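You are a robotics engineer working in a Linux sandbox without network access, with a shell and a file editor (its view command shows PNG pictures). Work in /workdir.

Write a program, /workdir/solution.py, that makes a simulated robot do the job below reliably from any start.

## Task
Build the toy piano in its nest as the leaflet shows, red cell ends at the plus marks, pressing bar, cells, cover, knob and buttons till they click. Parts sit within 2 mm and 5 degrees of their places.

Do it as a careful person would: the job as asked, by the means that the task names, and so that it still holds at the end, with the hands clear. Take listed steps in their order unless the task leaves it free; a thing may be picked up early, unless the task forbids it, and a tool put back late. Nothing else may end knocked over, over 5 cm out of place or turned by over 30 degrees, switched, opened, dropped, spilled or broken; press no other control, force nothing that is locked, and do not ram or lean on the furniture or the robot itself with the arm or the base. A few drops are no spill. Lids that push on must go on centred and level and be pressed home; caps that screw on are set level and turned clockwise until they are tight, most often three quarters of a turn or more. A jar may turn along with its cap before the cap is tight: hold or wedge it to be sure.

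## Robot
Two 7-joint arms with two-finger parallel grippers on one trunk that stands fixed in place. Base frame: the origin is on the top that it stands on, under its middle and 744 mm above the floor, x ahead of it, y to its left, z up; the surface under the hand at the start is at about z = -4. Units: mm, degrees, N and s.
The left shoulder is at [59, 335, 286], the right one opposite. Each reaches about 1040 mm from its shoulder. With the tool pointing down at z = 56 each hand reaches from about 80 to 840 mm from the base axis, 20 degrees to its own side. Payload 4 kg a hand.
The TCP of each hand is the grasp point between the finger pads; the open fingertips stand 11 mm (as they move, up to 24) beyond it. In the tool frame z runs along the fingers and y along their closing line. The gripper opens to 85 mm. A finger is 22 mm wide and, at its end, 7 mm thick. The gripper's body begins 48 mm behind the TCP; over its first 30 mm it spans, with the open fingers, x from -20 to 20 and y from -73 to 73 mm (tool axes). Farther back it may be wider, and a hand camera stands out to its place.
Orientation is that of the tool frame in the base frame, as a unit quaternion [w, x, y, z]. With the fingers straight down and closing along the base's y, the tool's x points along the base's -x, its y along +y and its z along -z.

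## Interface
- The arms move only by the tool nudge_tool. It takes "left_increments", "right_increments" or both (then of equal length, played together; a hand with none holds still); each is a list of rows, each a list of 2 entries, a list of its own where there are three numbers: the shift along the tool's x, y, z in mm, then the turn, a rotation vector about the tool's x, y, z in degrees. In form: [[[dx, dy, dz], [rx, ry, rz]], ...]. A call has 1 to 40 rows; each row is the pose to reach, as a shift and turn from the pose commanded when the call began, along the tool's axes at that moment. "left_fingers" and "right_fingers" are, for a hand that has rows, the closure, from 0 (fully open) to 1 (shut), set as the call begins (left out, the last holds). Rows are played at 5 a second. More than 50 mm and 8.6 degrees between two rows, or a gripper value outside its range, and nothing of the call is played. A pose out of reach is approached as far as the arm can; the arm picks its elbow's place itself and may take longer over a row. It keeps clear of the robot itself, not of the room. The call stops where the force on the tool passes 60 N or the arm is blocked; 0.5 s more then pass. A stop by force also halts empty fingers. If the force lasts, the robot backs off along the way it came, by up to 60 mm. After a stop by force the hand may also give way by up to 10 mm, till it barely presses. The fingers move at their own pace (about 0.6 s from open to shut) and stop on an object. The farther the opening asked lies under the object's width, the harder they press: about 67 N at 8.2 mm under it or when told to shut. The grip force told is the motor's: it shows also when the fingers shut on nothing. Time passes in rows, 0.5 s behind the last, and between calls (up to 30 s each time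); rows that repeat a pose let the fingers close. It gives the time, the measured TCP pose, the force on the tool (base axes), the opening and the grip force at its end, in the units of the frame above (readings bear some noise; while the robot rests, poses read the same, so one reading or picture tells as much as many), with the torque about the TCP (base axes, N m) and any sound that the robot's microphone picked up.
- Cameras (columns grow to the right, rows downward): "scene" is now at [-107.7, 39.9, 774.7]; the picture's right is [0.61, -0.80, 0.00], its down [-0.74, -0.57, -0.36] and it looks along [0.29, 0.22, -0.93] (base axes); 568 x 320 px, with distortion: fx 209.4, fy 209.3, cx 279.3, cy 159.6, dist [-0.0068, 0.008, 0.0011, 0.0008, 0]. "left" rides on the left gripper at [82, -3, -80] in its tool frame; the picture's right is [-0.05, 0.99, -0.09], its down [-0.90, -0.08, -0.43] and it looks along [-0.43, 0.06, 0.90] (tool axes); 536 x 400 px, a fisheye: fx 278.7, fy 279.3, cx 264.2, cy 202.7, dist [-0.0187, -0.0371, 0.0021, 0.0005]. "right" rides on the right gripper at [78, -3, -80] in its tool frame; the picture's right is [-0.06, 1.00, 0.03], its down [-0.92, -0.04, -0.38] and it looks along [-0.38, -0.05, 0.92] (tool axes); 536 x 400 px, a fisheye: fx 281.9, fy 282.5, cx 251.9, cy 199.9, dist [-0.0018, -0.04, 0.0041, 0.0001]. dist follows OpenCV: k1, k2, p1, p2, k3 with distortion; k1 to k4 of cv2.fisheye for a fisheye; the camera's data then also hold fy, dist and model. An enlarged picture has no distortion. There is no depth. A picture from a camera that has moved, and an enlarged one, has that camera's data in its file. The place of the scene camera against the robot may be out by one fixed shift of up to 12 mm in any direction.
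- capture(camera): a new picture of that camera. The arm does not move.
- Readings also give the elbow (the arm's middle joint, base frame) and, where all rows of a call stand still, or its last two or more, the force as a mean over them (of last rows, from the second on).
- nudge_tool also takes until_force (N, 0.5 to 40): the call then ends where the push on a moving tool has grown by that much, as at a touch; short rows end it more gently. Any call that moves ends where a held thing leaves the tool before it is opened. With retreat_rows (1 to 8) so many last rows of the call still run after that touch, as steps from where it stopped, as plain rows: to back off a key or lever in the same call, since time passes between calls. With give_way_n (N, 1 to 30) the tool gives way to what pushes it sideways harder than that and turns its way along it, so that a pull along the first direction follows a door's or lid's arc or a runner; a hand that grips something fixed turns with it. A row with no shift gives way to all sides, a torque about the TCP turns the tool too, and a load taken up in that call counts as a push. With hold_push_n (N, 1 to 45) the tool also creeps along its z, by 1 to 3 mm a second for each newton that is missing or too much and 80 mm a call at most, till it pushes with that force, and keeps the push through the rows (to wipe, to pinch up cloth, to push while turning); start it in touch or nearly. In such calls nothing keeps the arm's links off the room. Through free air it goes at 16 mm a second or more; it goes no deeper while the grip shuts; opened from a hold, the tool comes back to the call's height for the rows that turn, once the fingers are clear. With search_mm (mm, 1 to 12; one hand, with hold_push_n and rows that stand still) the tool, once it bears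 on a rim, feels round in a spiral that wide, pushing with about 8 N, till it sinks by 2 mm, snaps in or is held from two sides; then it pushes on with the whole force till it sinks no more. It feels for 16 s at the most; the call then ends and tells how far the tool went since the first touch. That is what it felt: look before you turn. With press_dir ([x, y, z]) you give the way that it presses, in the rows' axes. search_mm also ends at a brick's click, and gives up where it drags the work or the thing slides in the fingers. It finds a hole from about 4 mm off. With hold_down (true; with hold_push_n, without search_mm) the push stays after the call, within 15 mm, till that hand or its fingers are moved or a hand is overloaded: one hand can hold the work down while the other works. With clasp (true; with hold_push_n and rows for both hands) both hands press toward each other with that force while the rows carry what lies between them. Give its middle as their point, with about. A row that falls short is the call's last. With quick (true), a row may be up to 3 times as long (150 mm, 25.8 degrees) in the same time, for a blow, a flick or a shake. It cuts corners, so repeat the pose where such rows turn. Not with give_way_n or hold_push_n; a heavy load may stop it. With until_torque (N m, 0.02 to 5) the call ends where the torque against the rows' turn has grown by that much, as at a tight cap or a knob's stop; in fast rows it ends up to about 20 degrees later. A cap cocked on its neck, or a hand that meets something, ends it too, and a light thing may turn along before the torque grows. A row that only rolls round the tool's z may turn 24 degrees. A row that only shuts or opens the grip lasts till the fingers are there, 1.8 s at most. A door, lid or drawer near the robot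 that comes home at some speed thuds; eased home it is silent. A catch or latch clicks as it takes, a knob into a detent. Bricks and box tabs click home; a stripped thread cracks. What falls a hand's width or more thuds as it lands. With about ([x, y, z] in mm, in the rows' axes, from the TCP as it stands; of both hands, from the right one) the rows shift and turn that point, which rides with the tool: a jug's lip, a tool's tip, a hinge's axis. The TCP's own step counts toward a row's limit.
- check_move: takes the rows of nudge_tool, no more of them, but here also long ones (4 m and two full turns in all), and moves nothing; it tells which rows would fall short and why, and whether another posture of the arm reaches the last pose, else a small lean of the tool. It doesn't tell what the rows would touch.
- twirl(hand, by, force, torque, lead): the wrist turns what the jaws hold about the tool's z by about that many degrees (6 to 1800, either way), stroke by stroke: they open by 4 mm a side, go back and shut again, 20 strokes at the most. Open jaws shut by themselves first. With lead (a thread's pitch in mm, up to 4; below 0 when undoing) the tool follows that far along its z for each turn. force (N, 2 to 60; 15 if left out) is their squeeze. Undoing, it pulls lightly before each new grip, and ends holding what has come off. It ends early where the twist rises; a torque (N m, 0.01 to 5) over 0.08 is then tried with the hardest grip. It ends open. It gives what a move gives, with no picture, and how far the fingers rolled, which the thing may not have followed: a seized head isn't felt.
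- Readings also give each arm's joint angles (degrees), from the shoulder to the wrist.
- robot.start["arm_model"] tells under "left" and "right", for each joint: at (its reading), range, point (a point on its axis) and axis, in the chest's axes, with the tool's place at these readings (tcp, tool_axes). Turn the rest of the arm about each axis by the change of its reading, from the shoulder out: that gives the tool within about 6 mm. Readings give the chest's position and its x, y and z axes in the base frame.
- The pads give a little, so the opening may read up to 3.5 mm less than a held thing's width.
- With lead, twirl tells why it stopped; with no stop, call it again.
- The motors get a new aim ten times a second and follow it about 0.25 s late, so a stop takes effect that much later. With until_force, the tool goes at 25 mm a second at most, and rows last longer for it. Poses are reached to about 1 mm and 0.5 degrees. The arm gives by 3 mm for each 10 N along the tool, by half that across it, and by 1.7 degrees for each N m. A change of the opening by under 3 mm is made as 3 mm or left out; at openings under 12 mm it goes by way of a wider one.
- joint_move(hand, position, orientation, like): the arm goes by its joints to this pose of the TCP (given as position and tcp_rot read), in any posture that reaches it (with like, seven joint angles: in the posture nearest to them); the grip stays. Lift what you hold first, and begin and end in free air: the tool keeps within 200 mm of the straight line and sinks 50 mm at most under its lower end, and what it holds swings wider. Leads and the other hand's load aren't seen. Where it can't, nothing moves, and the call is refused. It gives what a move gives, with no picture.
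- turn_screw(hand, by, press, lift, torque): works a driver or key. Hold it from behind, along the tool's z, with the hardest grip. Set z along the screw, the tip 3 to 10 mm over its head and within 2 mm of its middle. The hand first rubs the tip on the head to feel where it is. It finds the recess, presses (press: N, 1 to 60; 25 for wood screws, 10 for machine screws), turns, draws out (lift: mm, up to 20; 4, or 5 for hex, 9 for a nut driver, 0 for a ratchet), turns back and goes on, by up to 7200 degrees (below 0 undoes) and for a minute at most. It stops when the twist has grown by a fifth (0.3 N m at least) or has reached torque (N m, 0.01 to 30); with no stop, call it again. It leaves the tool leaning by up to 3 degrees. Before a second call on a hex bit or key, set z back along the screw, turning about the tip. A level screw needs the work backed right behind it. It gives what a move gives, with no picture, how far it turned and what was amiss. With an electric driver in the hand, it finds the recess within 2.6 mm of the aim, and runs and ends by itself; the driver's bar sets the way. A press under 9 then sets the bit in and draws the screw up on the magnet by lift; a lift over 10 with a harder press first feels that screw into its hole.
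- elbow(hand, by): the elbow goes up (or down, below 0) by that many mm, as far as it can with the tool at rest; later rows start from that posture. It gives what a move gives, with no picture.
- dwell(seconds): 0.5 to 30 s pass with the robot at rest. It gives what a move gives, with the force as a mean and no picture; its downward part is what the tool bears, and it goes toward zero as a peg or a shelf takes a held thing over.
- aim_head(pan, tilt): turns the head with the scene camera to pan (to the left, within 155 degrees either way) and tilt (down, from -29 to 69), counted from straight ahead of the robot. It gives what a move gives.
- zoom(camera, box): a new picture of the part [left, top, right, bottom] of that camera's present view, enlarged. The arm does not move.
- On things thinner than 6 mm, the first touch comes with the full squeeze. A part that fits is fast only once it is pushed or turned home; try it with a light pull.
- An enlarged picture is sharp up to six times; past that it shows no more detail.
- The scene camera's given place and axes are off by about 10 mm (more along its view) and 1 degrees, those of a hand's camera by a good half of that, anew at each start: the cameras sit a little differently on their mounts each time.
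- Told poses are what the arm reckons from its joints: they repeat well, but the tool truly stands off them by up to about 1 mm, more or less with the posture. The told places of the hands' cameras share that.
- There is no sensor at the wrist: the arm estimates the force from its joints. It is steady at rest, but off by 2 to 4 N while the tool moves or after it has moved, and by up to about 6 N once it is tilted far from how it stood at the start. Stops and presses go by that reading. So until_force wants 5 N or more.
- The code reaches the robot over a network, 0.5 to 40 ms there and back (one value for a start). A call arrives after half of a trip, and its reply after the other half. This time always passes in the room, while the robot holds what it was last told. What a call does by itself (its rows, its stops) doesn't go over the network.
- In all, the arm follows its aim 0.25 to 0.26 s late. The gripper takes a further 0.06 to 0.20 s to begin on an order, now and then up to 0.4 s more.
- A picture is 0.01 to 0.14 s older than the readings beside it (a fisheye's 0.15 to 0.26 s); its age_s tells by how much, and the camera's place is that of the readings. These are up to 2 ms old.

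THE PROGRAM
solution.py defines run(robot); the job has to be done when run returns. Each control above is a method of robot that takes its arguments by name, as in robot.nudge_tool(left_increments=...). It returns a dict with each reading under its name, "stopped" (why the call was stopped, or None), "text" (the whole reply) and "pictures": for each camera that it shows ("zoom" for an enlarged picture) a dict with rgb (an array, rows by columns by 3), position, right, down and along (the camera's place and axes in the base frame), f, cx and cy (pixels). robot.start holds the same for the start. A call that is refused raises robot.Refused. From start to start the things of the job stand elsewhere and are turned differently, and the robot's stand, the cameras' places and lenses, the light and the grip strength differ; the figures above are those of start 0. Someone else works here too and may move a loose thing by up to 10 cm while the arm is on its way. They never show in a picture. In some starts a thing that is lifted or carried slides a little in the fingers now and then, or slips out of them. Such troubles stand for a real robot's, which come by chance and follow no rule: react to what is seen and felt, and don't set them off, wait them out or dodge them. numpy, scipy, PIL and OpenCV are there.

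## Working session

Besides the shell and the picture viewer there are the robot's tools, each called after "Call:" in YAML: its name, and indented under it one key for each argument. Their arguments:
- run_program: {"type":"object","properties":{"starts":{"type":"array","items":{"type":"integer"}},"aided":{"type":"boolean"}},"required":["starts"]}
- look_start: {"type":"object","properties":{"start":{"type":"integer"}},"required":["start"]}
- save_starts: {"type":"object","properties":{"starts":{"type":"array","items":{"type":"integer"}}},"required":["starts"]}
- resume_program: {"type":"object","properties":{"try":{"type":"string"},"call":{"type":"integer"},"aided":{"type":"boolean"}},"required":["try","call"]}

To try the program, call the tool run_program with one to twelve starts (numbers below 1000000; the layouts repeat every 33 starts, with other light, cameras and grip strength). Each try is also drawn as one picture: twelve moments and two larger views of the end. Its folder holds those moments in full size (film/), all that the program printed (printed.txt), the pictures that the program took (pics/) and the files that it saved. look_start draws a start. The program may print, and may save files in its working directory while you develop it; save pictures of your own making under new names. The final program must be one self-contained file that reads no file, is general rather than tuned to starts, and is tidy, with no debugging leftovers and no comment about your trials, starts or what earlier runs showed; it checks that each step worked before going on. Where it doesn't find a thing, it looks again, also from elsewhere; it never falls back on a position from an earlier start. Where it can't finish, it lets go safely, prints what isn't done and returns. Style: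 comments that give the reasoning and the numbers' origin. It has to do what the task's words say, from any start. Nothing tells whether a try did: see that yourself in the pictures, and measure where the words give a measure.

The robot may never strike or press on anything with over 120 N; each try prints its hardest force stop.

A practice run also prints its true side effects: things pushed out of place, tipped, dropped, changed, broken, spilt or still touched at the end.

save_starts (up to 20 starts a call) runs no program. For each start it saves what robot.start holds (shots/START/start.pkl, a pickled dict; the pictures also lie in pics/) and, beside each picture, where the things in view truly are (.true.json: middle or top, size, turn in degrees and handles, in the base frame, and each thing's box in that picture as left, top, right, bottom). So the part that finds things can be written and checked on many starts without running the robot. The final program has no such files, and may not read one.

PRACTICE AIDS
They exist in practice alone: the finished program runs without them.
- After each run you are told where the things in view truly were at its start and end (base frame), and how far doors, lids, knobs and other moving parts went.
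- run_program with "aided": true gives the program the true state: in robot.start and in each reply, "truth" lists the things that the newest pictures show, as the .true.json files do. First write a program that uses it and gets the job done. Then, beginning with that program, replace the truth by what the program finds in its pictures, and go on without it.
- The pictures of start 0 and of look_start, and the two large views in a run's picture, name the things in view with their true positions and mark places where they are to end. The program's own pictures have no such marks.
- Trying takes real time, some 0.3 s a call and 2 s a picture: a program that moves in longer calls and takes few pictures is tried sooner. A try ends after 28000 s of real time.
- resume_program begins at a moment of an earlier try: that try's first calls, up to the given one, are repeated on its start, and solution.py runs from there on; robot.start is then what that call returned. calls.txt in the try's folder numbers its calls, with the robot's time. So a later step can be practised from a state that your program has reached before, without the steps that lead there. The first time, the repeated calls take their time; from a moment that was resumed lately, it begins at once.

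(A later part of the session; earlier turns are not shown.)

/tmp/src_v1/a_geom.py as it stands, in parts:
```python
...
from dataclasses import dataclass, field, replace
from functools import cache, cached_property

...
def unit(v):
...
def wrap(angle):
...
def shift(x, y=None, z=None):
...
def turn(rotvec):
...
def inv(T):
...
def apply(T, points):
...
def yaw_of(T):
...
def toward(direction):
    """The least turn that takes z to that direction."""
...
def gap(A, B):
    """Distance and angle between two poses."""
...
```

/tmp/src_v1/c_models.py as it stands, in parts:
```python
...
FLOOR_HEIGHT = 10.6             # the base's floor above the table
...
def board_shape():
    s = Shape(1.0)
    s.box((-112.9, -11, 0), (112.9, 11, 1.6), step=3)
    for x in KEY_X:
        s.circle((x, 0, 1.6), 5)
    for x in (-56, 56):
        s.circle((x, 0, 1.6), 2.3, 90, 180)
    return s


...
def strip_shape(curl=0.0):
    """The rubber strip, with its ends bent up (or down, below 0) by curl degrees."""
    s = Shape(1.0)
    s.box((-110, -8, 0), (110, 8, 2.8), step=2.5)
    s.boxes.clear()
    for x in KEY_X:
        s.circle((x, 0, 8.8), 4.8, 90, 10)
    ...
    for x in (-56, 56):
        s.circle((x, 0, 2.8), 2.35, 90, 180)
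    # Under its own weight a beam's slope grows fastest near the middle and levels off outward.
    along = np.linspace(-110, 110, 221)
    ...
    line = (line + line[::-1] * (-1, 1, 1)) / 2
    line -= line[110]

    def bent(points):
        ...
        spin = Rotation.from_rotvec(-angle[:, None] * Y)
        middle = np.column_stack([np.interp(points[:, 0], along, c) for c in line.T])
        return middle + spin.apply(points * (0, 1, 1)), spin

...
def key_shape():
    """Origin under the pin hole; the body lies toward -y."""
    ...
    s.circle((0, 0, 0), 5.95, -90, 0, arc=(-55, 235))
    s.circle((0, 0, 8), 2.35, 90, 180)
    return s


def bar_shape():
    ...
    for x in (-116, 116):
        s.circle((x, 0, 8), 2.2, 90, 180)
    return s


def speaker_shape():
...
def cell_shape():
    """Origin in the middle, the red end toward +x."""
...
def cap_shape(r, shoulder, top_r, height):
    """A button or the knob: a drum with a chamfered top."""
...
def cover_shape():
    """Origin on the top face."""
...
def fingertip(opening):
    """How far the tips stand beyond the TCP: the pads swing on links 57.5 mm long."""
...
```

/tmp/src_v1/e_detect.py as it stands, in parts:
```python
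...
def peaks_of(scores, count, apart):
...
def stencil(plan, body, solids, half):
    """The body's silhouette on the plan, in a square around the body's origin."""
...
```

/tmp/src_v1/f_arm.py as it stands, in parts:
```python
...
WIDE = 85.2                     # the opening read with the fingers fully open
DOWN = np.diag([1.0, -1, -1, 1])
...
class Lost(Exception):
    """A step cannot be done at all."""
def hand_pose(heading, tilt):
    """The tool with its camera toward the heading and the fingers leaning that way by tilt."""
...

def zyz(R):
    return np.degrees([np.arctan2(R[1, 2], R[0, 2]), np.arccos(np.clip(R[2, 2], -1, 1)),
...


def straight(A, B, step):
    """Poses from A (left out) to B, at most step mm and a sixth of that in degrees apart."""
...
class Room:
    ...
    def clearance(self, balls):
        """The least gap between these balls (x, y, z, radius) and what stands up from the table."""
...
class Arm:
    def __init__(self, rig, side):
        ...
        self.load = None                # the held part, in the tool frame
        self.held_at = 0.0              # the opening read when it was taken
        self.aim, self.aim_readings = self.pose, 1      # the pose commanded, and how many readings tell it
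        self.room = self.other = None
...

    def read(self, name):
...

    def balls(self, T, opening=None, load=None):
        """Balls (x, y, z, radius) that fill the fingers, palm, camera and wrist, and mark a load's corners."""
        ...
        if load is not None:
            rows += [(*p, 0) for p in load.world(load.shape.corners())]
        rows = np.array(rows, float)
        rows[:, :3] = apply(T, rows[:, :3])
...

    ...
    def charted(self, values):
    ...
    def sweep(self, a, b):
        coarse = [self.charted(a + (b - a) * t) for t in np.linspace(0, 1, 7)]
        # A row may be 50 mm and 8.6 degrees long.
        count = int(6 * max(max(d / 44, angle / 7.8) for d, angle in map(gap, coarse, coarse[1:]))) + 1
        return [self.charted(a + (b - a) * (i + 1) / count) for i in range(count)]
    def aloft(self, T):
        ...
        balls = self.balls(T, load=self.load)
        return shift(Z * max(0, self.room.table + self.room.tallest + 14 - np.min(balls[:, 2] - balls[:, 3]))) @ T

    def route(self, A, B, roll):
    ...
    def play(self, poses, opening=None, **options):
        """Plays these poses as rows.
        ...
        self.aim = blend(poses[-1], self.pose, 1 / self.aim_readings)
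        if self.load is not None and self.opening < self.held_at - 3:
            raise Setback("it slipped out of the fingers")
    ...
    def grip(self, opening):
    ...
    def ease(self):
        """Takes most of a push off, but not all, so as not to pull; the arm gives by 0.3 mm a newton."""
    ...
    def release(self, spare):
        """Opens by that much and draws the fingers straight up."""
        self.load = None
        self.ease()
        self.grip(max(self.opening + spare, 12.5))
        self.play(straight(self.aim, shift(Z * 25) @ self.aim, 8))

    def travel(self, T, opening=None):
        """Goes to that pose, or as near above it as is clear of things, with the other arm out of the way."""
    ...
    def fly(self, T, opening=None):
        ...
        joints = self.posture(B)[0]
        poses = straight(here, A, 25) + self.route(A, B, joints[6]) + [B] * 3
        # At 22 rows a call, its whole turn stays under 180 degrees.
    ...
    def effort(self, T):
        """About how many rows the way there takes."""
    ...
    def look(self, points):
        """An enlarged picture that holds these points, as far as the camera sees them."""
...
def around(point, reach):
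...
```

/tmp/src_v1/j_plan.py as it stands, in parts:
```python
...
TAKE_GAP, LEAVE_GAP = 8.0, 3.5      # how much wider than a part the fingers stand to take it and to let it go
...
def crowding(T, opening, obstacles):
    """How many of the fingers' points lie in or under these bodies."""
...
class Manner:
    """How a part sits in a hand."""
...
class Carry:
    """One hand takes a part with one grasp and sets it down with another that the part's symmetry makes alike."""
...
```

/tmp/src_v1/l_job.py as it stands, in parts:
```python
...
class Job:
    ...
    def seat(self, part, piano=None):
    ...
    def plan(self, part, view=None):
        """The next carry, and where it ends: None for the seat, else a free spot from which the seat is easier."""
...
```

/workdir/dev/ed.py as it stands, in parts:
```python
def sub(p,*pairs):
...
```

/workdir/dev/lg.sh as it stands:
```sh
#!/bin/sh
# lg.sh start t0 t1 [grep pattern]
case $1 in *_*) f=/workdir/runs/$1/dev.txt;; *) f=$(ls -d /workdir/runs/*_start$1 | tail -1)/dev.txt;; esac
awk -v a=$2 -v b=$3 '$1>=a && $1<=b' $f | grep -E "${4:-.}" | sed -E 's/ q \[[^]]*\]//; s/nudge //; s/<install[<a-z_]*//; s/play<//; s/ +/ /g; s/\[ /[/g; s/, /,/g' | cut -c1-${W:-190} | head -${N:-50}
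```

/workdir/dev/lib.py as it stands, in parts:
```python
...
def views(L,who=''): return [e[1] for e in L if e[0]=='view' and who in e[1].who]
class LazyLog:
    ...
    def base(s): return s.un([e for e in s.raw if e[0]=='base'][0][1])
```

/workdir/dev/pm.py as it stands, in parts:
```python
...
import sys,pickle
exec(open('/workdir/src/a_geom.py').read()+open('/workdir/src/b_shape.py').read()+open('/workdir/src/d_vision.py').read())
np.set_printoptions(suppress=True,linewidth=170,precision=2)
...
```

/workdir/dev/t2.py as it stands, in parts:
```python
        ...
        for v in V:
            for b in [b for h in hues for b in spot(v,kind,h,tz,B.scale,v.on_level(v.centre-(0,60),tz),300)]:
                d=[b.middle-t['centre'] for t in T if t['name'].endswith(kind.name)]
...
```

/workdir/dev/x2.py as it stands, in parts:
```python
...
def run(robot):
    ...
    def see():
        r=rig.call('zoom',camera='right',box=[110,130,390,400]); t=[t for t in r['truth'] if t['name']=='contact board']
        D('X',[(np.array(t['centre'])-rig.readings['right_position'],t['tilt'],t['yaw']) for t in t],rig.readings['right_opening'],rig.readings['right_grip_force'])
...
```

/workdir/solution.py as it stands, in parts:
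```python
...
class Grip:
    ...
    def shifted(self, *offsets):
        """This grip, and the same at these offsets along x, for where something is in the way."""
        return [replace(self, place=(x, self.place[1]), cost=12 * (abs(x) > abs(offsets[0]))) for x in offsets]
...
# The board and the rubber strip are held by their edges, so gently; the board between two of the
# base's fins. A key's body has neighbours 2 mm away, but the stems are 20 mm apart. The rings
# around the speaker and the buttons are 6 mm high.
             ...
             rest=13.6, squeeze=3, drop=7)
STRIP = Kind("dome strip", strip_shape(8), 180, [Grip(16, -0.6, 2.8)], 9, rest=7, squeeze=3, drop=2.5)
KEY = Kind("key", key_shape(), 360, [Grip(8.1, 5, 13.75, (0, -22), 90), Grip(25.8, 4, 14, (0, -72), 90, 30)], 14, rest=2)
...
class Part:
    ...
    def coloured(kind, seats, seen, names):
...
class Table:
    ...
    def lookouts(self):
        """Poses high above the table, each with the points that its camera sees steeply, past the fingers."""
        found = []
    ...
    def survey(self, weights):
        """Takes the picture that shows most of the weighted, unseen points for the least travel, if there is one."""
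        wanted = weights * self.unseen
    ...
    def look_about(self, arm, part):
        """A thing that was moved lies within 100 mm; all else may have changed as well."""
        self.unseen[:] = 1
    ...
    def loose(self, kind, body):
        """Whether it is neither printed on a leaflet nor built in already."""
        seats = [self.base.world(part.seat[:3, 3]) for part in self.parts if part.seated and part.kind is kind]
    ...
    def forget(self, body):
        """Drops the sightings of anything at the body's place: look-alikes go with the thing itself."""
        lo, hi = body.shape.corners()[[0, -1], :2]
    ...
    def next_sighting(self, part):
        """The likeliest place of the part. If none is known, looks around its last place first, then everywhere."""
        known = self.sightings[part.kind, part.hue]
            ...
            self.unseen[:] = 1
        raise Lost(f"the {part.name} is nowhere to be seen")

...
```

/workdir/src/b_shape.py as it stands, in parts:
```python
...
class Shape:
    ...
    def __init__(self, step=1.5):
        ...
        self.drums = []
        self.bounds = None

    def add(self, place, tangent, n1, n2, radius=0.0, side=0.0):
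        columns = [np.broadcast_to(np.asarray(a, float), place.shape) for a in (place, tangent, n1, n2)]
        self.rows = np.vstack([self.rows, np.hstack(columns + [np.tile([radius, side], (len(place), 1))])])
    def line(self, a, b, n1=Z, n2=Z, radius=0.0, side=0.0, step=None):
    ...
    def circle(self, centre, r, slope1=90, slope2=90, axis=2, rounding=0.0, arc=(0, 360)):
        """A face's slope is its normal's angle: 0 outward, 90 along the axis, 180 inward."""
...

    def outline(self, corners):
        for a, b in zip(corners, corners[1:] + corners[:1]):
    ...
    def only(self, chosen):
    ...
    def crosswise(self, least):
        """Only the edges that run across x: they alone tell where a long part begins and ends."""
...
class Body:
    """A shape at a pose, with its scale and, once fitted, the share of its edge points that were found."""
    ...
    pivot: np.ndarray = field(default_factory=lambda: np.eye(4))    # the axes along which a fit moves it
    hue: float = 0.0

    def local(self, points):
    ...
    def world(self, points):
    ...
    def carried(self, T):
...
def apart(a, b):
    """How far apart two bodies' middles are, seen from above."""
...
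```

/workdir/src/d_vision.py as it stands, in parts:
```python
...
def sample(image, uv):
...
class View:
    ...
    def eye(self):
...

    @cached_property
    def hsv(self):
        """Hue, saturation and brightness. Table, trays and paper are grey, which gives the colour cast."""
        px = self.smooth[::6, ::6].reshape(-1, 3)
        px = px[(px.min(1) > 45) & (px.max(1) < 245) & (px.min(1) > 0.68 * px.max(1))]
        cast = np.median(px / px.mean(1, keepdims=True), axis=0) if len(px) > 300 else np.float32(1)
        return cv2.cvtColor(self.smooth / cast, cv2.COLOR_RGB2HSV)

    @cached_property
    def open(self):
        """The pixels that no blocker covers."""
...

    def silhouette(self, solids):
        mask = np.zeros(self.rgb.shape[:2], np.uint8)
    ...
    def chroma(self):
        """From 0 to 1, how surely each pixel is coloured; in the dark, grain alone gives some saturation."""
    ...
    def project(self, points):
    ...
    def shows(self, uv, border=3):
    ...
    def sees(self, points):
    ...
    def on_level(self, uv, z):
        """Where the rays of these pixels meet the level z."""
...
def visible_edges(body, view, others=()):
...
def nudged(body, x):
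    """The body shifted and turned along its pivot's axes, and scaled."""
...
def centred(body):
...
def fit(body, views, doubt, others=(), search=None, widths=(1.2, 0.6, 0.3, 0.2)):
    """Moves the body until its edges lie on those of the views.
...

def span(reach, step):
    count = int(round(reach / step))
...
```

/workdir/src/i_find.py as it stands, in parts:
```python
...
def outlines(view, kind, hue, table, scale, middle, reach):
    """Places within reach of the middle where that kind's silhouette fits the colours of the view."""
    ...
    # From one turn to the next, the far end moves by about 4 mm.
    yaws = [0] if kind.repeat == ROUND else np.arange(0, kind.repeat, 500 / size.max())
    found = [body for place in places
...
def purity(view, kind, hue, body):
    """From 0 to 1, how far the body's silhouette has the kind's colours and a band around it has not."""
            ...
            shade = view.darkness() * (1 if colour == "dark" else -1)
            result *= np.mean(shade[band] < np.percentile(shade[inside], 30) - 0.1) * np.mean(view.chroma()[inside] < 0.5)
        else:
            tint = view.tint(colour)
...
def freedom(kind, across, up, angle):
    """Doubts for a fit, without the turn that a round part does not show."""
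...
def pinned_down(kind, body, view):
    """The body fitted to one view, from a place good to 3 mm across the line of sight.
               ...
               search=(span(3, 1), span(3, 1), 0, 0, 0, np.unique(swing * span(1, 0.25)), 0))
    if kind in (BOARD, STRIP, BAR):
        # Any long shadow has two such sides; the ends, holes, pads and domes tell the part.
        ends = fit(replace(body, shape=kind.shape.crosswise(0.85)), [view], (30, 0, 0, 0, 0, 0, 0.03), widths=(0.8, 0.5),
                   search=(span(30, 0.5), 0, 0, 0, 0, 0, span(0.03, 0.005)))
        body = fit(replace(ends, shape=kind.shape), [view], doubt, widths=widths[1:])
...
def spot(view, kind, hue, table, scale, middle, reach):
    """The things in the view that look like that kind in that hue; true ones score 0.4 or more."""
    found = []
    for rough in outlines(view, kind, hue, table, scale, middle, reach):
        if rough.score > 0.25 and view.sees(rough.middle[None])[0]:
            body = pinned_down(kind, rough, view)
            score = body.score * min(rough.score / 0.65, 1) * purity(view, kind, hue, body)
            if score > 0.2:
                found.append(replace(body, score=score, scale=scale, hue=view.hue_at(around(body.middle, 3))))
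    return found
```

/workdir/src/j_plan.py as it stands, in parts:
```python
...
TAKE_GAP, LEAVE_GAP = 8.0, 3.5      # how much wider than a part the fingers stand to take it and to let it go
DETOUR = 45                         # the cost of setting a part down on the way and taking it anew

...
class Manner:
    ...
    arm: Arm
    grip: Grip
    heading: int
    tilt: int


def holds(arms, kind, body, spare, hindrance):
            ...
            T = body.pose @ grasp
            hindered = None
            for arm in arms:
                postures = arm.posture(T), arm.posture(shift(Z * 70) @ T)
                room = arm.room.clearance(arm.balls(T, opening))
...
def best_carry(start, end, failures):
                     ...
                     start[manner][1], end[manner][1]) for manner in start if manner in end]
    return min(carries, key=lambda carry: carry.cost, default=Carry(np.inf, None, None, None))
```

```bash
cd /workdir && python - <<'E'
exec(open('dev/ed.py').read())
sub('c_models.py','''        s.circle((x, 0, 1.6), 2.3, 90, 180)
''','''        s.hole(x, 2.3, 1.6)
''','''        s.circle((x, 0, 2.8), 2.35, 90, 180)
''','''        s.hole(x, 2.35, 2.8)
''','''    s.circle((0, 0, 8), 2.35, 90, 180)
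''','''    s.hole(0, 2.35, 8)
''','''        s.circle((x, 0, 8), 2.2, 90, 180)
''','''        s.hole(x, 2.2, 8)
''')
sub('b_shape.py','''    def outline(self, corners):''','''    def hole(self, x, r, depth):
        self.circle((x, 0, depth), r, 90, 180)
        self.circle((x, 0, 0), r, -90, -90)

    def outline(self, corners):''')
sub('d_vision.py','''    def silhouette(self, solids):''','''    @cached_property
    def edge_distances(self):
        """For normals in steps of 22.5 degrees, how many pixels away the nearest edge with such a normal is."""
        slopes = cv2.Sobel(self.smooth, -1, 1, 0) + 1j * cv2.Sobel(self.smooth, -1, 0, 1)
        doubled = np.angle(np.sum(slopes ** 2, axis=2), deg=True)
        edges = cv2.Canny(np.uint8(self.smooth), 6 * self.grain, 12 * self.grain, L2gradient=True) > 0
        return np.array([cv2.distanceTransform(np.uint8(~edges | (np.abs(wrap(doubled - 45 * k)) > 45)), cv2.DIST_L2, 3)
                         for k in range(8)])

    def silhouette(self, solids):''',
'''def span(reach, step):''','''def shaken(body, views, spread):
    """A random search that closes in on the best match. It is coarser than a fit, but reaches much farther.

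    spread: the likely errors of the body's x, y, z and three turns.
    """
    chance = np.random.default_rng(0)
    sparse = replace(body, shape=body.shape.only(slice(None, None, 1 + len(body.shape.rows) // 200)))
    found = [visible_edges(sparse, view) for view in views]
    slopes = [np.stack([e.view.project(nudged(body, row).world(e.points))[0] - e.uv for row in np.eye(7)[:6]], axis=-1)
              for e in found]
    best = np.zeros((1, 6))
    for share, width in ((1, 3), (0.45, 2), (0.2, 1.2), (0.08, 0.8)):
        tries = chance.choice(best, 1200) + chance.normal(size=(1200, 6)) * spread * share
        total = np.zeros(len(tries))
        for e, slope in zip(found, slopes):
            u, v = np.clip(e.uv[..., None] + slope @ tries.T + 0.5, 0, e.view.size[:, None] - 1).astype(int).swapaxes(0, 1)
            direction = np.rint(np.arctan2(e.normal[:, 1:], e.normal[:, :1]) * 8 / np.pi).astype(int) % 8
            total += np.sum(1 / (1 + (e.view.edge_distances[direction, v, u] * e.mm_per_px[:, None] / width) ** 2), axis=0)
        best = tries[np.argsort(-total)[:15]]
    return replace(nudged(body, np.append(best[0], 0)), score=total.max() / (1 + sum(len(e.index) for e in found)))


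def span(reach, step):''')
sub('e_detect.py','''    best = best_yaw = -1.0.....''','''    found = []
    for yaw in yaws:
        spin = turn(Z * (yaw - yaw_of(body.pose))) @ shift(-body.pose[:3, 3])
        masks = [stencil(plan, body.carried(shift(body.pose[:3, 3]) @ spin), solids, half) for _, solids in layers]
        scores = (sum(cv2.matchTemplate(window, mask, cv2.TM_CCORR) for window, mask in zip(windows, masks))
                  / sum(np.hypot(*np.gradient(mask)).sum() for mask in masks))
        for peak, score in peaks_of(scores, min(count, 4), half / 4):
            place = plan.origin + (at + peak - (wide - half)) * plan.cell
            found.append(replace(body.carried(shift(*place, body.pose[2, 3]) @ spin), score=score))
    # Matches that differ by less than a fifth of the length and half of the width are the same one.
    corners, kept = body.shape.corners(), []
    for new in sorted(found, key=lambda new: -new.score):
        if len(kept) < count and all(np.any(np.abs(old.local(new.world(corners)) - corners)
                                            > np.ptp(corners, axis=0) * (0.2, 0.5, 1)) for old in kept):
            kept.append(new)
    return kept


''')
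sub('i_find.py','span(30, 0.5), 0, 0, 0, 0, 0, span(0.03, 0.005)','span(35, 0.5), 0, 0, 0, 0, 0, span(0.03, 0.005)',
'''            result *= np.mean(shade[band] < np.percentile(shade[inside], 30) - 0.1) * np.mean(view.chroma()[inside] < 0.5)
''','''            coloured = view.chroma() > 0.5
            unlike = (shade < np.percentile(shade[inside], 30) - 0.1) | coloured
            # Rubber and table may be of much the same grey.
            result *= max(unlike[band].mean(), 0.4 * kind.long) * (1 - coloured[inside].mean())
''',
'''    if kind in (BOARD, STRIP, BAR):
        # Any long shadow has two such sides; the ends, holes, pads and domes tell the part.
''','''    if kind.long:
''',
'''        marks = kind.shape.crosswise(0.05).....''','''    return replace(body, score=body.score * marks_found(kind, body, [view], (0.5, 0.5, 0, 0, 0, 0, 0)))


def marks_found(kind, body, views, doubt, others=()):
    """Any long shadow has two straight sides; the ends, holes, pads and domes of both halves tell a long part."""
    result = 1.0
    if kind.long:
        marks = body.shape.crosswise(0.05)
        for half in (marks.only(marks.rows[:, 0] < 0), marks.only(marks.rows[:, 0] > 0)):
            shown = max(np.mean(view.sees(body.world(half.rows[:, :3]))) for view in views)
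            found = fit(replace(body, shape=half), views, doubt, others, widths=(doubt[0], 0.4, 0.2))
            result *= shown * found.score + (1 - shown) * 0.55
    return result


def spot(view, part, table, scale, middle, reach, hints=()):
    """The things in the view that look like that part; true ones score 0.4 or more."""
    found, kind = [], part.kind
    for rough in outlines(view, kind, part.hue, table + 12 * part.astray, scale, middle, reach) + list(hints):
        if rough.score > 0.25 and view.sees(rough.middle[None])[0]:
            # A part that has fallen may lie on any face, so only its colour and rough outline count.
            body = replace(rough, score=0.7) if part.astray else pinned_down(kind, rough, view)
            likeness = min(rough.score / 0.65, 1) * purity(view, kind, part.hue, body)
            score = body.score * likeness ** (0.5 if kind.long or part.astray else 1)
            if score > 0.2:
                found.append(replace(body, score=score, scale=scale))
    return found


def attitudes(kind):
    """Turns from standing upright to the ways in which a fallen part may lie."""
    if kind.repeat == ROUND:
        return [np.eye(4), DOWN] + [turn(Z * yaw) @ turn(X * tilt) for yaw in range(0, 360, 30) for tilt in (40, 90, 140)]
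    # A cell looks the same all round, and the bar the same from below.
    rolls = {CELL: [0], COVER: [0], BAR: range(-60, 120, 30)}.get(kind, range(0, 360, 30))
    return [turn((Y if kind is KEY else X) * roll) for roll in rolls]


def fallen(views, part, piano):
    """The part, lying anyhow within some 40 mm of where it was seen, from views from several sides."""
    kind, guess = part.kind, part.body
    level = guess.pose[2, 3] - kind.rest
    roughs = [(rough.score * (0.1 + purity(view, kind, part.hue, rough)), rough, view) for view in views
              for rough in outlines(view, kind, part.hue, level, guess.scale, guess.middle, 30) if apart(rough, guess) < 70]
    roughs = sorted(roughs, key=lambda rough: -rough[0])[:4] + [(0, guess, views[0])]
    swing = min(1000 / kind.size, 15)
    spread = np.array([4 + 10 * kind.long, 4, 10, 10, 15 if kind is KEY else swing, swing / 2])
    found = []
    for (_, rough, view), attitude in itertools.product(roughs, attitudes(kind)):
        middle = centred(rough).pivot
        pose = rough.pose @ middle @ attitude @ inv(middle)
        # The least sure direction is the line of sight.
        axes = shift(rough.middle) @ toward(view.eye - rough.middle) @ turn(Z * yaw_of(rough.pose))
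        found.append(shaken(replace(rough, pose=pose, pivot=inv(pose) @ axes,
                                    shape=strip_shape() if kind is STRIP else kind.shape), views, spread))

    def merit(body):
        """A wrong face may match as well as the right one, but with fewer edges."""
        colour = np.mean([purity(view, kind, part.hue, body) for view in views])
        return (body.score - 0.45) * np.sqrt(body.count) * min(colour + 0.05, 0.4)

    for keep, refit in ((30, fit), (6, partial(best_fit, kind))):
        found = [refit(centred(body), views, freedom(kind, 2, 2, 8), [piano]) for body in found[:keep]] 
        found.sort(key=merit, reverse=True)
    body = found[0]
    if kind is CELL:
        body.pose = body.pose @ turn(X * -np.degrees(np.arctan2(body.pose[2, 1], body.pose[2, 2])))
    colour = max(purity(view, kind, part.hue, body) for view in views)
    return replace(body, score=body.score * marks_found(kind, body, views, (1.5, 1.5, 3, 5, 3, 1, 0), [piano]) * min(colour / 0.3, 1))


''')
sub('i_find.py','''    for keep, refit in ((30, fit), (6, partial(best_fit, kind))):
        found = [refit(centred(body), views, freedom(kind, 2, 2, 8), [piano]) for body in found[:keep]] 
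''','''    found.sort(key=lambda body: -body.score)
    for keep, refit in ((36, fit), (6, partial(best_fit, kind))):
        found = [refit(centred(body), views, freedom(kind, 2, 2, 8), [piano]) for body in found[:keep]]
''')
sub('a_geom.py','cache, cached_property','cache, cached_property, partial')
sub('b_shape.py','''    hue: float = 0.0
''','')
E
cat > src/h_kit.py <<'E'
# ---------------------------------------------------------------------------
# The parts: how each kind is held, and where each one belongs.
# ---------------------------------------------------------------------------
HUES = dict(red=3, orange=26, yellow=50, green=129, teal=179, blue=224, purple=268, pink=332)
ROUND = 15      # a round part counts as looking the same after every turn of so many degrees


@dataclass(frozen=True)
class Grip:
    """Where the pads take an upright part. Lengths are in the part's own frame, at scale 1."""
    width: float            # between the pads
    tips: float             # the height down to which the fingertips reach
    top: float              # the part's height there
    place: tuple = (0, 0)
    heading: int = 0        # the way that the held faces run
    cost: float = 0.0

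    @property
    def depth(self):
        return self.top - self.tips

    @property
    def slack(self):
        """How far short the fingers may stop; a thin part may lie flat on something."""
        return self.depth if self.depth < 4 else 1.6

    def shifted(self, *offsets):
        """This grip, and the same at these offsets along x, for where something is in the way."""
        return [replace(self, place=(x, self.place[1]), cost=20 * (abs(x) > abs(offsets[0]))) for x in offsets]


@dataclass(frozen=True)
class Pinch:
    """Where the pads may take a part that lies anyhow, from any side that is square to their closing line."""
    middle: tuple
    line: tuple
    width: float
    reach: float            # how far beyond the middle the fingertips go
    depth: float = 10.0
    slack: float = 3.0


@dataclass(eq=False)
class Kind:
    name: str
    shape: Shape
    repeat: int             # the turn after which it looks the same
    grips: list
    pinches: list
    entry: float            # how far above its seat it meets the pins or rims that guide it
    rest: float = 3.0       # about how high above the table its origin waits
    squeeze: float = 9.0    # how far under its width the fingers are told to close
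    drop: float = 0.0       # how far above its seat it is let go, where the fingers have no room lower down
    clicks: bool = False

    @property
    def size(self):
        return float(np.linalg.norm(np.ptp(self.shape.corners(), axis=0)))

    @property
    def long(self):
        return self.repeat == 180


def along(*sections):
    """Pinches every 14 mm along a long part, from (height of the middle, line, width, reach)."""
    return [Pinch((x, 0, z), tuple(line), width, reach) for x in span(56, 14) for z, line, width, reach in sections]


def all_round(diameter, height, reach):
    return ([Pinch((0, 0, height / 2), tuple(turn(Z * yaw)[:3, 0]), diameter, reach) for yaw in range(0, 180, ROUND)]
            + [Pinch((0, 0, height / 2), tuple(Z), height, 0)])


# The board and the rubber strip are held by their edges, so gently; the board between two of the
# base's fins. A key's body has neighbours 2 mm away, but the stems are 20 mm apart. The rings
# around the speaker and the buttons are 6 mm high.
BOARD = Kind("contact board", board_shape(), 180, Grip(22, -1.5, 1.6).shifted(14, -14, 42, -42),
             along((0.8, Y, 22, 2.5), (0.8, Z, 1.6, -3)), 10.6, rest=13.6, squeeze=3.5, drop=7)
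STRIP = Kind("dome strip", strip_shape(8), 180, [Grip(16, -0.6, 2.8)],
             along((1.4, Y, 16, 2.5), (4.4, Z, 8.8, 2)), 9, rest=7, squeeze=3.5, drop=2.5)
KEY = Kind("key", key_shape(), 360, [Grip(8.1, 5, 13.75, (0, -22), 90), Grip(25.8, 4, 14, (0, -72), 90, 30)],
           [Pinch((0, y, 7), tuple(line), width, reach) for y, line, width, reach in (
               (-22, X, 8.1, 2), (-22, Z, 13.75, 3), (-55, X, 25.8, 2), (-55, Z, 14, -3), (-75, X, 25.8, 2))], 14, rest=2)
BAR = Kind("key bar", bar_shape(), 180, Grip(14, 1.5, 8).shifted(0, 42, -42),
           along((4, Y, 14, 3), (4, Z, 8, 1)), 7.5, rest=13.6, clicks=True)
SPEAKER = Kind("speaker", speaker_shape(), ROUND, [Grip(39.6, 6, 12)], all_round(39.6, 12, 0), 6, squeeze=5, drop=3)
CELL = Kind("cell", cell_shape(), 360, Grip(14.3, -3.5, 3.5).shifted(0, 20, -20) + [Grip(50.4, -3.5, 3.5, (0, 0), 90, 20)],
            [Pinch((x, 0, 0), tuple(turn(X * roll)[:3, 1]), 14.3, 3.5) for x in span(20, 10) for roll in (0, 25, -25)]
            + [Pinch((0, 0, 0), tuple(X), 50.4, 3)], 12.3, rest=12, clicks=True)
COVER = Kind("cover", cover_shape(), 360, Grip(8.6, 7.5, 24, (0, 9.3)).shifted(0, 25, -25),
             [Pinch((0, 9.3, 14), tuple(Y), 8.6, 5)], 8, rest=22.7, clicks=True)
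BUTTON = Kind("button", cap_shape(8.95, 12.85, 6.8, 15.7), ROUND, [Grip(17.9, 7, 12.85)],
              all_round(17.9, 14, -0.5), 6, rest=4, clicks=True)
KNOB = Kind("knob", cap_shape(12.45, 13.4, 11.1, 15.2), ROUND, [Grip(24.9, 5, 13.4)],
            all_round(24.9, 14, 0), 9, rest=4, clicks=True)


@dataclass(eq=False)
class Part:
    name: str
    kind: Kind
    seat: np.ndarray        # its pose on the base
    hue: float = None
    body: Body = None       # where it was last seen
    located: bool = False   # whether it should still be there
    astray: bool = False    # whether it has fallen, and may lie on any face
    seated: bool = False
    failures: list = field(default_factory=list)    # the manners of holding it that did not work out
    bumps: list = field(default_factory=list)       # where the fingers met something beside it


E
sed -n '/^def parts_list/,$p' /tmp/src_v1/h_kit.py >> src/h_kit.py
sed -i 's/spot(v,kind,h,tz/spot(v,Part("",kind,None,h),tz/' dev/t2.py
python dev/t2.py bar,strip,board,cover,key 012_start4 012_start7 012_start19 012_start22
```

```text
012_start4 key bar 0.5s GOOD   BAD 0.23v11[ 12 158]
012_start4 dome strip 0.7s GOOD 0.36/2  BAD 
012_start4 contact board 0.1s GOOD 0.66/1  BAD 
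012_start4 cover 0.9s GOOD 0.31/2 0.31/2 0.32/0 0.32/0 0.84/0 0.84/0 0.86/0 0.86/0  BAD 
012_start4 key 0.8s GOOD 0.36/8 0.67/0 0.70/2 0.72/0 0.76/0 0.81/0 0.87/0 0.92/0 0.93/0 0.93/0 0.94/0 0.94/2 0.96/1 0.96/1  BAD 0.20v14[-137   40]
012_start7 key bar 0.4s GOOD 0.39/2 0.41/0 0.43/1  BAD 0.25v13[-48  96]
012_start7 dome strip 0.6s GOOD 0.68/2  BAD 
012_start7 contact board 0.1s GOOD 0.29/1 0.58/0 0.68/0  BAD 
012_start7 cover 0.9s GOOD 0.27/0 0.27/0 0.31/2 0.32/3 0.54/6 0.60/1 0.62/0 0.63/0  BAD 0.22v18[ 88 316] 0.22v18[ 88 316]
012_start7 key 0.8s GOOD 0.48/2 0.63/2 0.64/2 0.70/1 0.76/1 0.77/0 0.77/2 0.78/3 0.79/2 0.80/1 0.80/1 0.83/1 0.84/1 0.85/1  BAD 0.25v11[60 90]
012_start19 key bar 0.4s GOOD 0.54/0  BAD 0.20v10[-48 162]
012_start19 dome strip 0.4s GOOD 0.47/0 0.48/0 0.55/0 0.55/0 0.62/1 0.63/0  BAD 
012_start19 contact board 0.1s GOOD 0.56/0 0.77/1 0.85/0 0.87/1  BAD 
012_start19 cover 0.9s GOOD 0.23/9 0.23/9 0.25/6 0.30/2 0.34/1 0.34/1 0.54/1 0.56/1 0.74/2 0.74/2 0.77/1 0.79/1 0.89/0 0.89/0  BAD 
012_start19 key 0.7s GOOD 0.76/2 0.77/2 0.79/2 0.80/2 0.84/2 0.88/1 0.88/2 0.94/0 0.94/0 0.94/1 0.95/0 0.95/1 0.96/0 0.96/1  BAD 
012_start22 key bar 0.4s GOOD 0.56/1  BAD 0.47v10[ 8 97] 0.27v12[-13  96] 0.25v12[ 9 96] 0.23v14[12 97]
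012_start22 dome strip 0.6s GOOD 0.49/1  BAD 
012_start22 contact board 0.1s GOOD 0.62/0 0.80/0 0.87/0  BAD 0.41v11[ 30 118]
012_start22 cover 0.8s GOOD 0.26/3 0.26/3 0.33/1 0.33/1 0.59/1 0.60/1 0.88/2 0.88/2  BAD 
012_start22 key 0.9s GOOD 0.52/2 0.59/0 0.61/1 0.67/1 0.71/1 0.73/1 0.79/1 0.79/2 0.87/0 0.87/1 0.88/2 0.88/2 0.89/0 0.89/0  BAD 0.28v17[-101 -104]
```

```bash
cd /workdir && grep -h "curl" runs/012_start{7,19,22,5,4}/dev.txt | sed -E 's/ +/ /g' | cut -c1-150; dev/lg.sh 012_start5 245 252 " c[0-9]"
```

```text
 178.9 fit#56 inspect<install<run [30] sc 0.94 n 741 d [-0.02 0. 0.21] [ 0.03 0.09 -0. ] curl [7]
 186.2 fit#59 take<install<run [30, 31] sc 0.94 n 1370 d [ 0.03 0.01 -0.29] [0.06 0.02 0. ] curl [8]
 195.7 fit#64 measure<insert<install [32, 33, 34] sc 0.75 n 929 d [ 1.37 -0.61 0.23] [0.82 0.42 1.13] curl [-22]
 198.3 fit#69 measure<insert<install [35, 36, 37] sc 0.86 n 1098 d [-0.52 0.16 -0.3 ] [0.34 0.27 0.08] curl [-11]
 155.8 fit#55 inspect<install<run [29] sc 0.91 n 746 d [-0.02 0. -0.71] [-0. 0.02 0. ] curl [8]
 162.3 fit#58 take<install<run [29, 30] sc 0.91 n 1380 d [ 0.08 0.02 -0.51] [ 0.13 0.11 -0.02] curl [9]
 171.5 fit#63 measure<insert<install [31, 32, 33] sc 0.72 n 984 d [ 1.58 0.22 -1.75] [ 0.38 1.83 -0.04] curl [-19]
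 174.0 fit#68 measure<insert<install [34, 35, 36] sc 0.88 n 1108 d [-0.57 0.16 0.73] [ 0.11 -0.48 0.03] curl [-11]
 183.8 fit#56 inspect<install<run [30] sc 0.88 n 744 d [-0.01 0. -0.33] [ 0. -0. -0.] curl [8]
 191.0 fit#59 take<install<run [30, 31] sc 0.86 n 1367 d [ 0.1 -0.02 -0.82] [-0.1 0.24 -0.03] curl [9]
 204.2 fit#64 measure<insert<install [32, 33, 34] sc 0.76 n 878 d [-0.91 -0.12 0.36] [-3.6 -1.63 0.07] curl [-23]
 207.1 fit#69 measure<insert<install [35, 36, 37] sc 0.77 n 1122 d [ 0.41 -0.04 -0.19] [ 0.04 0.38 -0.09] curl [-9]
 233.2 fit#66 inspect<install<run [40] sc 0.92 n 746 d [-0.02 -0.01 -0.69] [-0. -0. 0.] curl [8]
 240.1 fit#69 take<install<run [40, 41] sc 0.92 n 1400 d [ 0.05 -0.02 -0.4 ] [-0.1 -0.04 0.01] curl [9]
 209.2 fit#66 inspect<install<run [35] sc 0.90 n 733 d [-0.05 0. -0.63] [ 0.04 0.01 -0. ] curl [7]
 216.1 fit#69 take<install<run [35, 36] sc 0.91 n 1324 d [ 0.02 -0.05 -0.36] [-0.28 0.2 -0.05] curl [8]
 248.5 c108 l fly<travel<insert 16 p [445.3,353.6,88.6] F [0.4,-0.9,0.0] o 15.3 16.1 
 251.2 c109 l fly<travel<insert 16 p [353.9,363.6,88.6] F [1.0,0.0,-0.2] o 11.6 0.0 STOP stopped in row 11 (left hand): the held thing left the tool; the commanded pose is now the measured o
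```

```bash
cd /workdir && python - <<'E'
exec(open('dev/ed.py').read())
sub('i_find.py','np.arange(0, kind.repeat, 500 / size.max())','np.arange(0, 180 if kind is COVER else kind.repeat, 500 / size.max())')
sub('b_shape.py','''        self.bounds = None

    def add''','''        self.bounds = None
        self.spine = np.zeros((1, 3))       # points along x of a shape that is bent up or down

    def add''','''    @property
    def middle(self):''','''    def pose_at(self, x):
        """The pose that a bent body would have if it ran straight on from x."""
        low, mid, high = np.interp((x - 5, x, x + 5), self.shape.spine[:, 0], self.shape.spine[:, 2])
        return (self.pose @ shift(np.array([x, 0, mid]) * self.scale) @ turn(Y * np.degrees(np.arctan2(low - high, 10)))
                @ shift(X * -x * self.scale))

    @property
    def middle(self):''')
sub('c_models.py','''    line -= line[110]
''','''    s.spine = line - line[110]
''','for c in line.T]','for c in s.spine.T]')
sub('f_arm.py','''        self.held_at = 0.0              # the opening read when it was taken
''','',
'''    @property
    def mount(self):''','''    @property
    def holding(self):
        """Empty fingers bear no force, unless they have shut on each other."""
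        return self.read("grip_force") > 2.5 and self.opening > 0.6

    @property
    def mount(self):''',
'''        # A row may be 50 mm and 8.6 degrees long.
        count = int(6 * max(max(d / 44, angle / 7.8)''','''        # A row may be 50 mm and 8.6 degrees long. A part is carried at half that speed.
        step = 44 if self.load is None else 22
        count = int(6 * max(max(d / step, angle / 7.8)''',
'''        if self.load is not None and self.opening < self.held_at - 3:''','''        if self.load is not None and not self.holding:''',
'''        """Opens by that much and draws the fingers straight up."""
        self.load = None
        self.ease()
        self.grip(max(self.opening + spare, 12.5))
        self.play(straight(self.aim, shift(Z * 25) @ self.aim, 8))
''','''        """Opens by that much, and draws the fingers up along their pads. Openings under 12 mm would overshoot."""
        self.load = None
        self.ease()
        self.grip(max(self.opening + spare, 12.5))
        self.play(straight(self.aim, raised(self.aim, 25), 8))
''',
'''poses = straight(here, A, 25) +''','''poses = straight(here, A, 25 if self.load is None else 12) +''',
'''def zyz(R):''','''def raised(T, height):
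    """The tool moved up by that much, in the plane of its pads."""
    return shift(unit(Z - T[:3, 1] * T[2, 1]) * height) @ T


def zyz(R):''',
'''    def balls(self, T, opening=None, load=None):''','''    def strain(self, opening, T, *others):
        """The cost of working at T, infinite unless it and the other poses can be reached."""
        posture = self.posture(T)
        room = self.room.clearance(self.balls(T, opening))
        if posture is None or room < -4 or any(self.posture(U) is None for U in others):
            return np.inf
        return posture[1] + max(0, abs(posture[0][6]) - 150) + max(0, 15 - room) + 3 * self.parked

    def balls(self, T, opening=None, load=None):''')
sub('j_plan.py','''    grip: Grip
    heading: int
    tilt: int
''','''    grip: object        # a Grip or a Pinch
    heading: int
    tilt: int
''','''            hindered = None
            for arm in arms:.....    return found
''','''            strains = {arm: arm.strain(opening, T, shift(Z * 70) @ T) for arm in arms}
            if min(strains.values()) < np.inf:
                # Tilted backward, the camera comes low and sees the part at a glancing angle.
                cost = grip.cost + max(tilt ** 2 / 40, -1.5 * tilt) + hindrance(T, opening)
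                for arm, strain in strains.items():
                    manner = Manner(arm, grip, grip.heading + back, tilt)
                    if cost + strain < found.get(manner, [np.inf])[0]:
                        found[manner] = (cost + strain, grasp)
''','''    return min(carries, key=lambda carry: carry.cost, default=Carry(np.inf, None, None, None))
''','''    return min(carries, key=lambda carry: carry.cost, default=Carry(np.inf, None, None, None))


def pinch_poses(pinch, body, tilts):
    """Costs, sides, tilts and poses of the TCP for that pinch. Friction holds a part that sits 16 degrees askew."""
    frame = body.pose_at(pinch.place[0])
    line = frame[:3, :3] @ pinch.line
    heading, slope = np.degrees([np.arctan2(line[1], line[0]), np.arcsin(np.clip(line[2], -1, 1))])
    for side, tilt, askew in itertools.product((90, -90), tilts, (0, 8, 16)):
        lean = slope - np.copysign(askew, slope)
        # Leaning farther, the knuckles would come down to the height of the base's pins.
        if askew <= abs(slope) and abs(lean) < 36:
            yield (lean ** 2 / 30 + tilt ** 2 / 60 + 1.3 * askew + abs(pinch.place[0]) / 2, side, tilt,
                   shift(apply(frame, np.array(pinch.place) * body.scale)) @ turn(unit(np.cross(line, Z)) * lean)
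                   @ hand_pose(heading + side, tilt) @ shift(Z * (pinch.reach - fingertip(pinch.width))))


def stands_up(grasp):
    """Whether the hand can set the part upright on the table with this grasp."""
    return grasp[2, 2] < -0.6 and abs(grasp[2, 1]) < 0.45


def best_pinch(arms, part, obstacles):
    """How to pick up a part that lies anyhow."""
    carries = [Carry(np.inf, None, None, None)]
    for pinch in part.kind.pinches:
        width = pinch.width * part.body.scale
        for cost, side, tilt, T in pinch_poses(pinch, part.body, (0, 20, 45)):
            grasp = inv(part.body.pose_at(pinch.place[0])) @ T
            # The fingers need room both open and shut, but may stop a little short.
            cost += (12 * np.sqrt(sum(crowding(raised(T, 2), width + spare, obstacles) for spare in (0, TAKE_GAP)))
                     + DETOUR * (not stands_up(grasp)))
            for arm in arms:
                manner = Manner(arm, pinch, side, tilt)
                failed = sum(other.grip == pinch for other in part.failures) + part.failures.count(manner)
                carries.append(Carry(cost + arm.strain(width + TAKE_GAP, T, raised(T, 70)) + 15 * failed,
                                     manner, grasp, grasp))
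    return min(carries, key=lambda carry: carry.cost)


def meeting(giver, kind):
    """Where the hands can meet in the air so that the other one takes the load from its top side.

    Gives the giver's pose, the taker's pinch and its grasp, or None.
    """
    taker, load = giver.other, giver.load
    own, grasps = giver.balls(np.eye(4)), []
    for pinch in kind.pinches:
        for cost, _, _, grasp in pinch_poses(pinch, Body(kind.laid, np.eye(4), load.scale), (0, 20)):
            balls = taker.balls(load.pose @ grasp, pinch.width + MEET_GAP)
            room = np.min(np.linalg.norm(own[:, None, :3] - balls[:, :3], axis=2) - own[:, 3:] - balls[:, 3])
            if room > 5:
                grasps.append((cost + 3 * max(0, 15 - room) + gap(load.pose @ grasp, np.eye(4))[0] / 2, pinch, grasp))
    options = [(np.inf, None)]
    for (cost, pinch, grasp), x, lean, spin in itertools.product(
            sorted(grasps, key=lambda option: option[0])[:6], (320, 400, 480), (45, 70, 90), range(0, 360, 30)):
        T = shift(x, 0, giver.room.table + 200) @ turn(X * -giver.sign * lean) @ hand_pose(spin, 0)
        U = T @ load.pose @ grasp
        # Each hand comes from its own side. The limp strip must not stand on end.
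        if U[1, 2] * giver.sign > 0.4 and U[2, 2] < 0.3:
            cost += sum(arm.strain(WIDE, V, V @ shift(Z * -90)) for arm, V in ((giver, T), (taker, U)))
            options.append((cost + 100 * kind.long * abs((T @ load.pose)[2, 0]), (T, pinch, grasp)))
    return min(options, key=lambda option: option[0])[1]
''','''DETOUR = 45 ''','''MEET_GAP = 20.0                     # and to take it from the other hand
DETOUR = 45 ''')
sub('h_kit.py','''    middle: tuple
    line: tuple
    width: float
    reach: float            # how far beyond the middle the fingertips go
''','''    place: tuple
    line: tuple
    width: float
    reach: float            # how far beyond that place the fingertips go
''','''        return self.repeat == 180
''','''        return self.repeat == 180

    @property
    def laid(self):
        """Its shape on a flat surface; the strip's own is that in which it sags between the rails of its rack."""
        return strip_shape() if self is STRIP else self.shape
''')
sub('f_arm.py','''            rows += [(*p, 0) for p in load.world(load.shape.corners())]
''','''            rows += [(*p, 0) for p in load.world(load.shape.corners())]
''','''        return shift(Z * max(0, self.room.table + self.room.tallest + 14 - np.min(balls[:, 2] - balls[:, 3]))) @ T
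''','''        lowest = np.min(balls[:, 2] - balls[:, 3]) - (self.droop if self.load else 0)
        return shift(Z * max(0, self.room.table + self.room.tallest + 14 - lowest)) @ T
''','''        self.aim, self.aim_readings''','''        self.droop = 0.0                # how far its ends hang down
        self.aim, self.aim_readings''')
sub('h_kit.py','''    clicks: bool = False
''','''    droop: float = 0.0      # how far its ends hang down in the hand, as they swing
    clicks: bool = False
''','squeeze=3.5, drop=2.5)','squeeze=3.5, drop=2.5, droop=45)')
E
cat > src/k_search.py <<'E'
# ---------------------------------------------------------------------------
# Keeping track of what lies where on the table.
# ---------------------------------------------------------------------------
class Table:
    def __init__(self, arms, base, parts):
        self.arms, self.room, self.base, self.parts = arms, arms[0].room, base, parts
        # The bench ends about 620 mm to the left of the base and 370 before it; the wall is 420 behind it.
        grid = np.array(list(itertools.product(span(600, 40), span(360, 40) + 30, [-FLOOR_HEIGHT])))
        points = apply(base.pose, grid)
        self.points = points[[self.room.clearance(np.append(p, 0)[None]) > -20 for p in points]]
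        self.unseen = np.ones(len(self.points))
        self.sightings = {part.looks: [] for part in parts}     # the best first
        self.refuted = {part.looks: [] for part in parts}       # those that a closer look did not bear out
        # Where both arms reach, from x = 0 to 800 and y = -550 to 550 in cells of 2 mm: whether it looked bare.
        self.bare = np.zeros((400, 550), bool)

    @cached_property
    def lookouts(self):
        """Poses high above the table, each with the points that its camera sees steeply, past the fingers."""
        found = []
        for arm, bearing, radius, spin, tilt in itertools.product(
                self.arms, range(-90, 91, 18), (260, 380, 500, 620), (0, 80, -80, 155, -155), (0, 20)):
            T = arm.charted([bearing, radius, self.room.table + 270, 0, 0, spin]) @ turn(Y * tilt)
            if arm.posture(T) and self.room.clearance(arm.balls(T, WIDE)) > 30:
                camera = T @ arm.mount
                q = apply(inv(camera), self.points)
                ray = unit(self.points - camera[:3, 3])
                found.append((arm, T, (np.abs(q[:, :2]).max(1) < 0.68 * q[:, 2]) & (ray[:, 2] < -0.75)
                              & (ray @ T[:3, 0] > -0.6 * ray @ T[:3, 2])))
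        return found

    def survey(self, weights):
        """Takes the picture that shows most of the weighted, unseen points for the least travel, if there is one."""
        wanted = weights * self.unseen
        arm, T, seen = max(self.lookouts, key=lambda c: c[2] @ wanted / (c[0].effort(c[1]) + 30 + 15 * c[0].parked))
        if seen @ wanted < 0.5:
            return False
        self.lookouts = [c for c in self.lookouts if c[1] is not T]
        with suppress(Setback):
            arm.travel(T, WIDE)
            view = arm.look(apply(arm.pose @ arm.mount, around(Z, 0.78)))
            self.unseen[seen] = 0
            self.note(view, view.on_level(view.centre - (0, 60), self.room.table), 300)
        return True

    def note(self, view, middle, reach):
        """Looks in the view for bare table, and for the parts that have not yet been seen clearly."""
        x, y = np.indices(self.bare.shape)
        uv = view.project(np.dstack([2 * x, 2 * y - 550, 0 * x + self.room.table]))[0]
        shown = view.shows(uv) & (sample(cv2.erode(np.uint8(view.open), np.ones((15, 15))), uv) > 0)
        self.bare[shown] = sample(cv2.dilate(np.uint8(view.steps | (view.chroma() > 0.5)), np.ones((5, 5))), uv)[shown] == 0
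        waiting = [part for part in self.parts if not part.seated]
        for looks, part in {part.looks: part for part in waiting[::-1]}.items():
            known = self.sightings[looks]
            if sum(body.score > 0.7 for body in known) < sum(other.looks == looks for other in waiting):
                for body in spot(view, part, self.room.table, self.base.scale, middle, reach):
                    if self.loose(part.kind, body):
                        body.score *= 0.6 ** sum(covers(other, body) for other in self.refuted[looks])
                        known.append(body)
                known.sort(key=lambda body: -body.score)
                known[:] = [body for i, body in enumerate(known) if all(apart(body, other) > 11 for other in known[:i])]

    def look_about(self, arm, part):
        """A thing that was moved lies within 100 mm; all else may have changed as well."""
        self.unseen[:] = 1
        self.note(arm.look(around(part.body.middle, 110 + part.kind.size / 2)), part.body.middle, 130)

    def loose(self, kind, body):
        """Whether it is neither printed on a leaflet nor built in already."""
        seats = [self.base.world(part.seat[:3, 3]) for part in self.parts if part.seated and part.kind is kind]
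        return (self.room.clearance(np.append(body.middle, 0)[None]) > -12
                and all(np.linalg.norm((body.pose[:3, 3] - seat)[:2]) > 12 for seat in seats))

    def forget(self, body):
        """Drops the sightings of anything at the body's place: look-alikes go with the thing itself."""
        for known in self.sightings.values():
            known[:] = [other for other in known if not covers(body, other)]

    def next_sighting(self, part):
        """The likeliest place of the part. If none is known, looks around its last place first, then everywhere."""
        known = self.sightings[part.looks]
        last = part.body or self.base
        for _ in range(3):
            for reach in (130, 300, np.inf):
                near = np.linalg.norm(self.points - last.middle, axis=1) < reach
                while not (known and known[0].score > 0.33) and self.survey(near):
                    pass
            if known:
                return known.pop(int(np.argmax([body.score - part.astray * apart(body, last) / 500 for body in known])))
            self.unseen[:] = 1
            part.astray = True
        raise Lost(f"the {part.name} is nowhere to be seen")

    def neighbours(self, body):
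        return [other for known in self.sightings.values() for other in known
                if other.score > 0.6 and 14 < apart(body, other) < 160]

    def free_spots(self, shape, attitude):
        """Poses on bare table, with room for the fingers, for a part that lies so; the handiest for both arms first."""
        spots = [shift(x, y, self.room.table) for x in range(160, 660, 25) for y in range(-400, 401, 25)]
        spots.sort(key=lambda T: max(abs(np.linalg.norm((T[:3, 3] - arm.shoulder)[:2]) - 440) for arm in self.arms))
        corners = apply(attitude, shape.corners() * self.base.scale)
        lo, hi = corners.min(0), corners.max(0)
        margin = 20 if max(hi - lo) < 110 else 10
        patch = np.array(list(itertools.product(*(span((b - a) / 2 + margin, 2) for a, b in zip(lo[:2], hi)), [0])))
        # The cover's top is as plain as the table.
        taken = [self.base] + [body for known in self.sightings.values() for body in known if body.score > 0.5]
        for T, yaw in itertools.product(spots, range(0, 360, 30)):
            x, y, _ = apply(T @ turn(Z * yaw), patch).T
            pose = T @ turn(Z * yaw) @ shift(-(lo[0] + hi[0]) / 2, -(lo[1] + hi[1]) / 2, -lo[2]) @ attitude
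            if (self.bare[np.int32(x / 2), np.int32(y / 2 + 275)].all()
                    and not any(covers(body, Body(shape, pose)) for body in taken)):
                yield pose


def covers(body, other):
    """Whether the other one's middle lies on the body, seen from above."""
    lo, hi = body.shape.corners()[[0, -1], :2]
    return bool(np.all(np.abs(body.local(other.middle)[:2] - (lo + hi) / 2) < (hi - lo) / 2 + 5))


E
python - <<'E'
exec(open('/workdir/dev/ed.py').read())
sub('h_kit.py','''    bumps: list = field(default_factory=list)       # where the fingers met something beside it
''','''    bumps: list = field(default_factory=list)       # where the fingers met something beside it

    @property
    def looks(self):
        """The same for parts that can stand in for each other."""
        return self.kind.name, self.hue
''')
E
```

```text
(no output)
```

```bash
cd /workdir && dev/b.sh 'UPTO=2'; wc -l src/*.py | tail -1
```

```text
2440 solution.py
  2311 total
```

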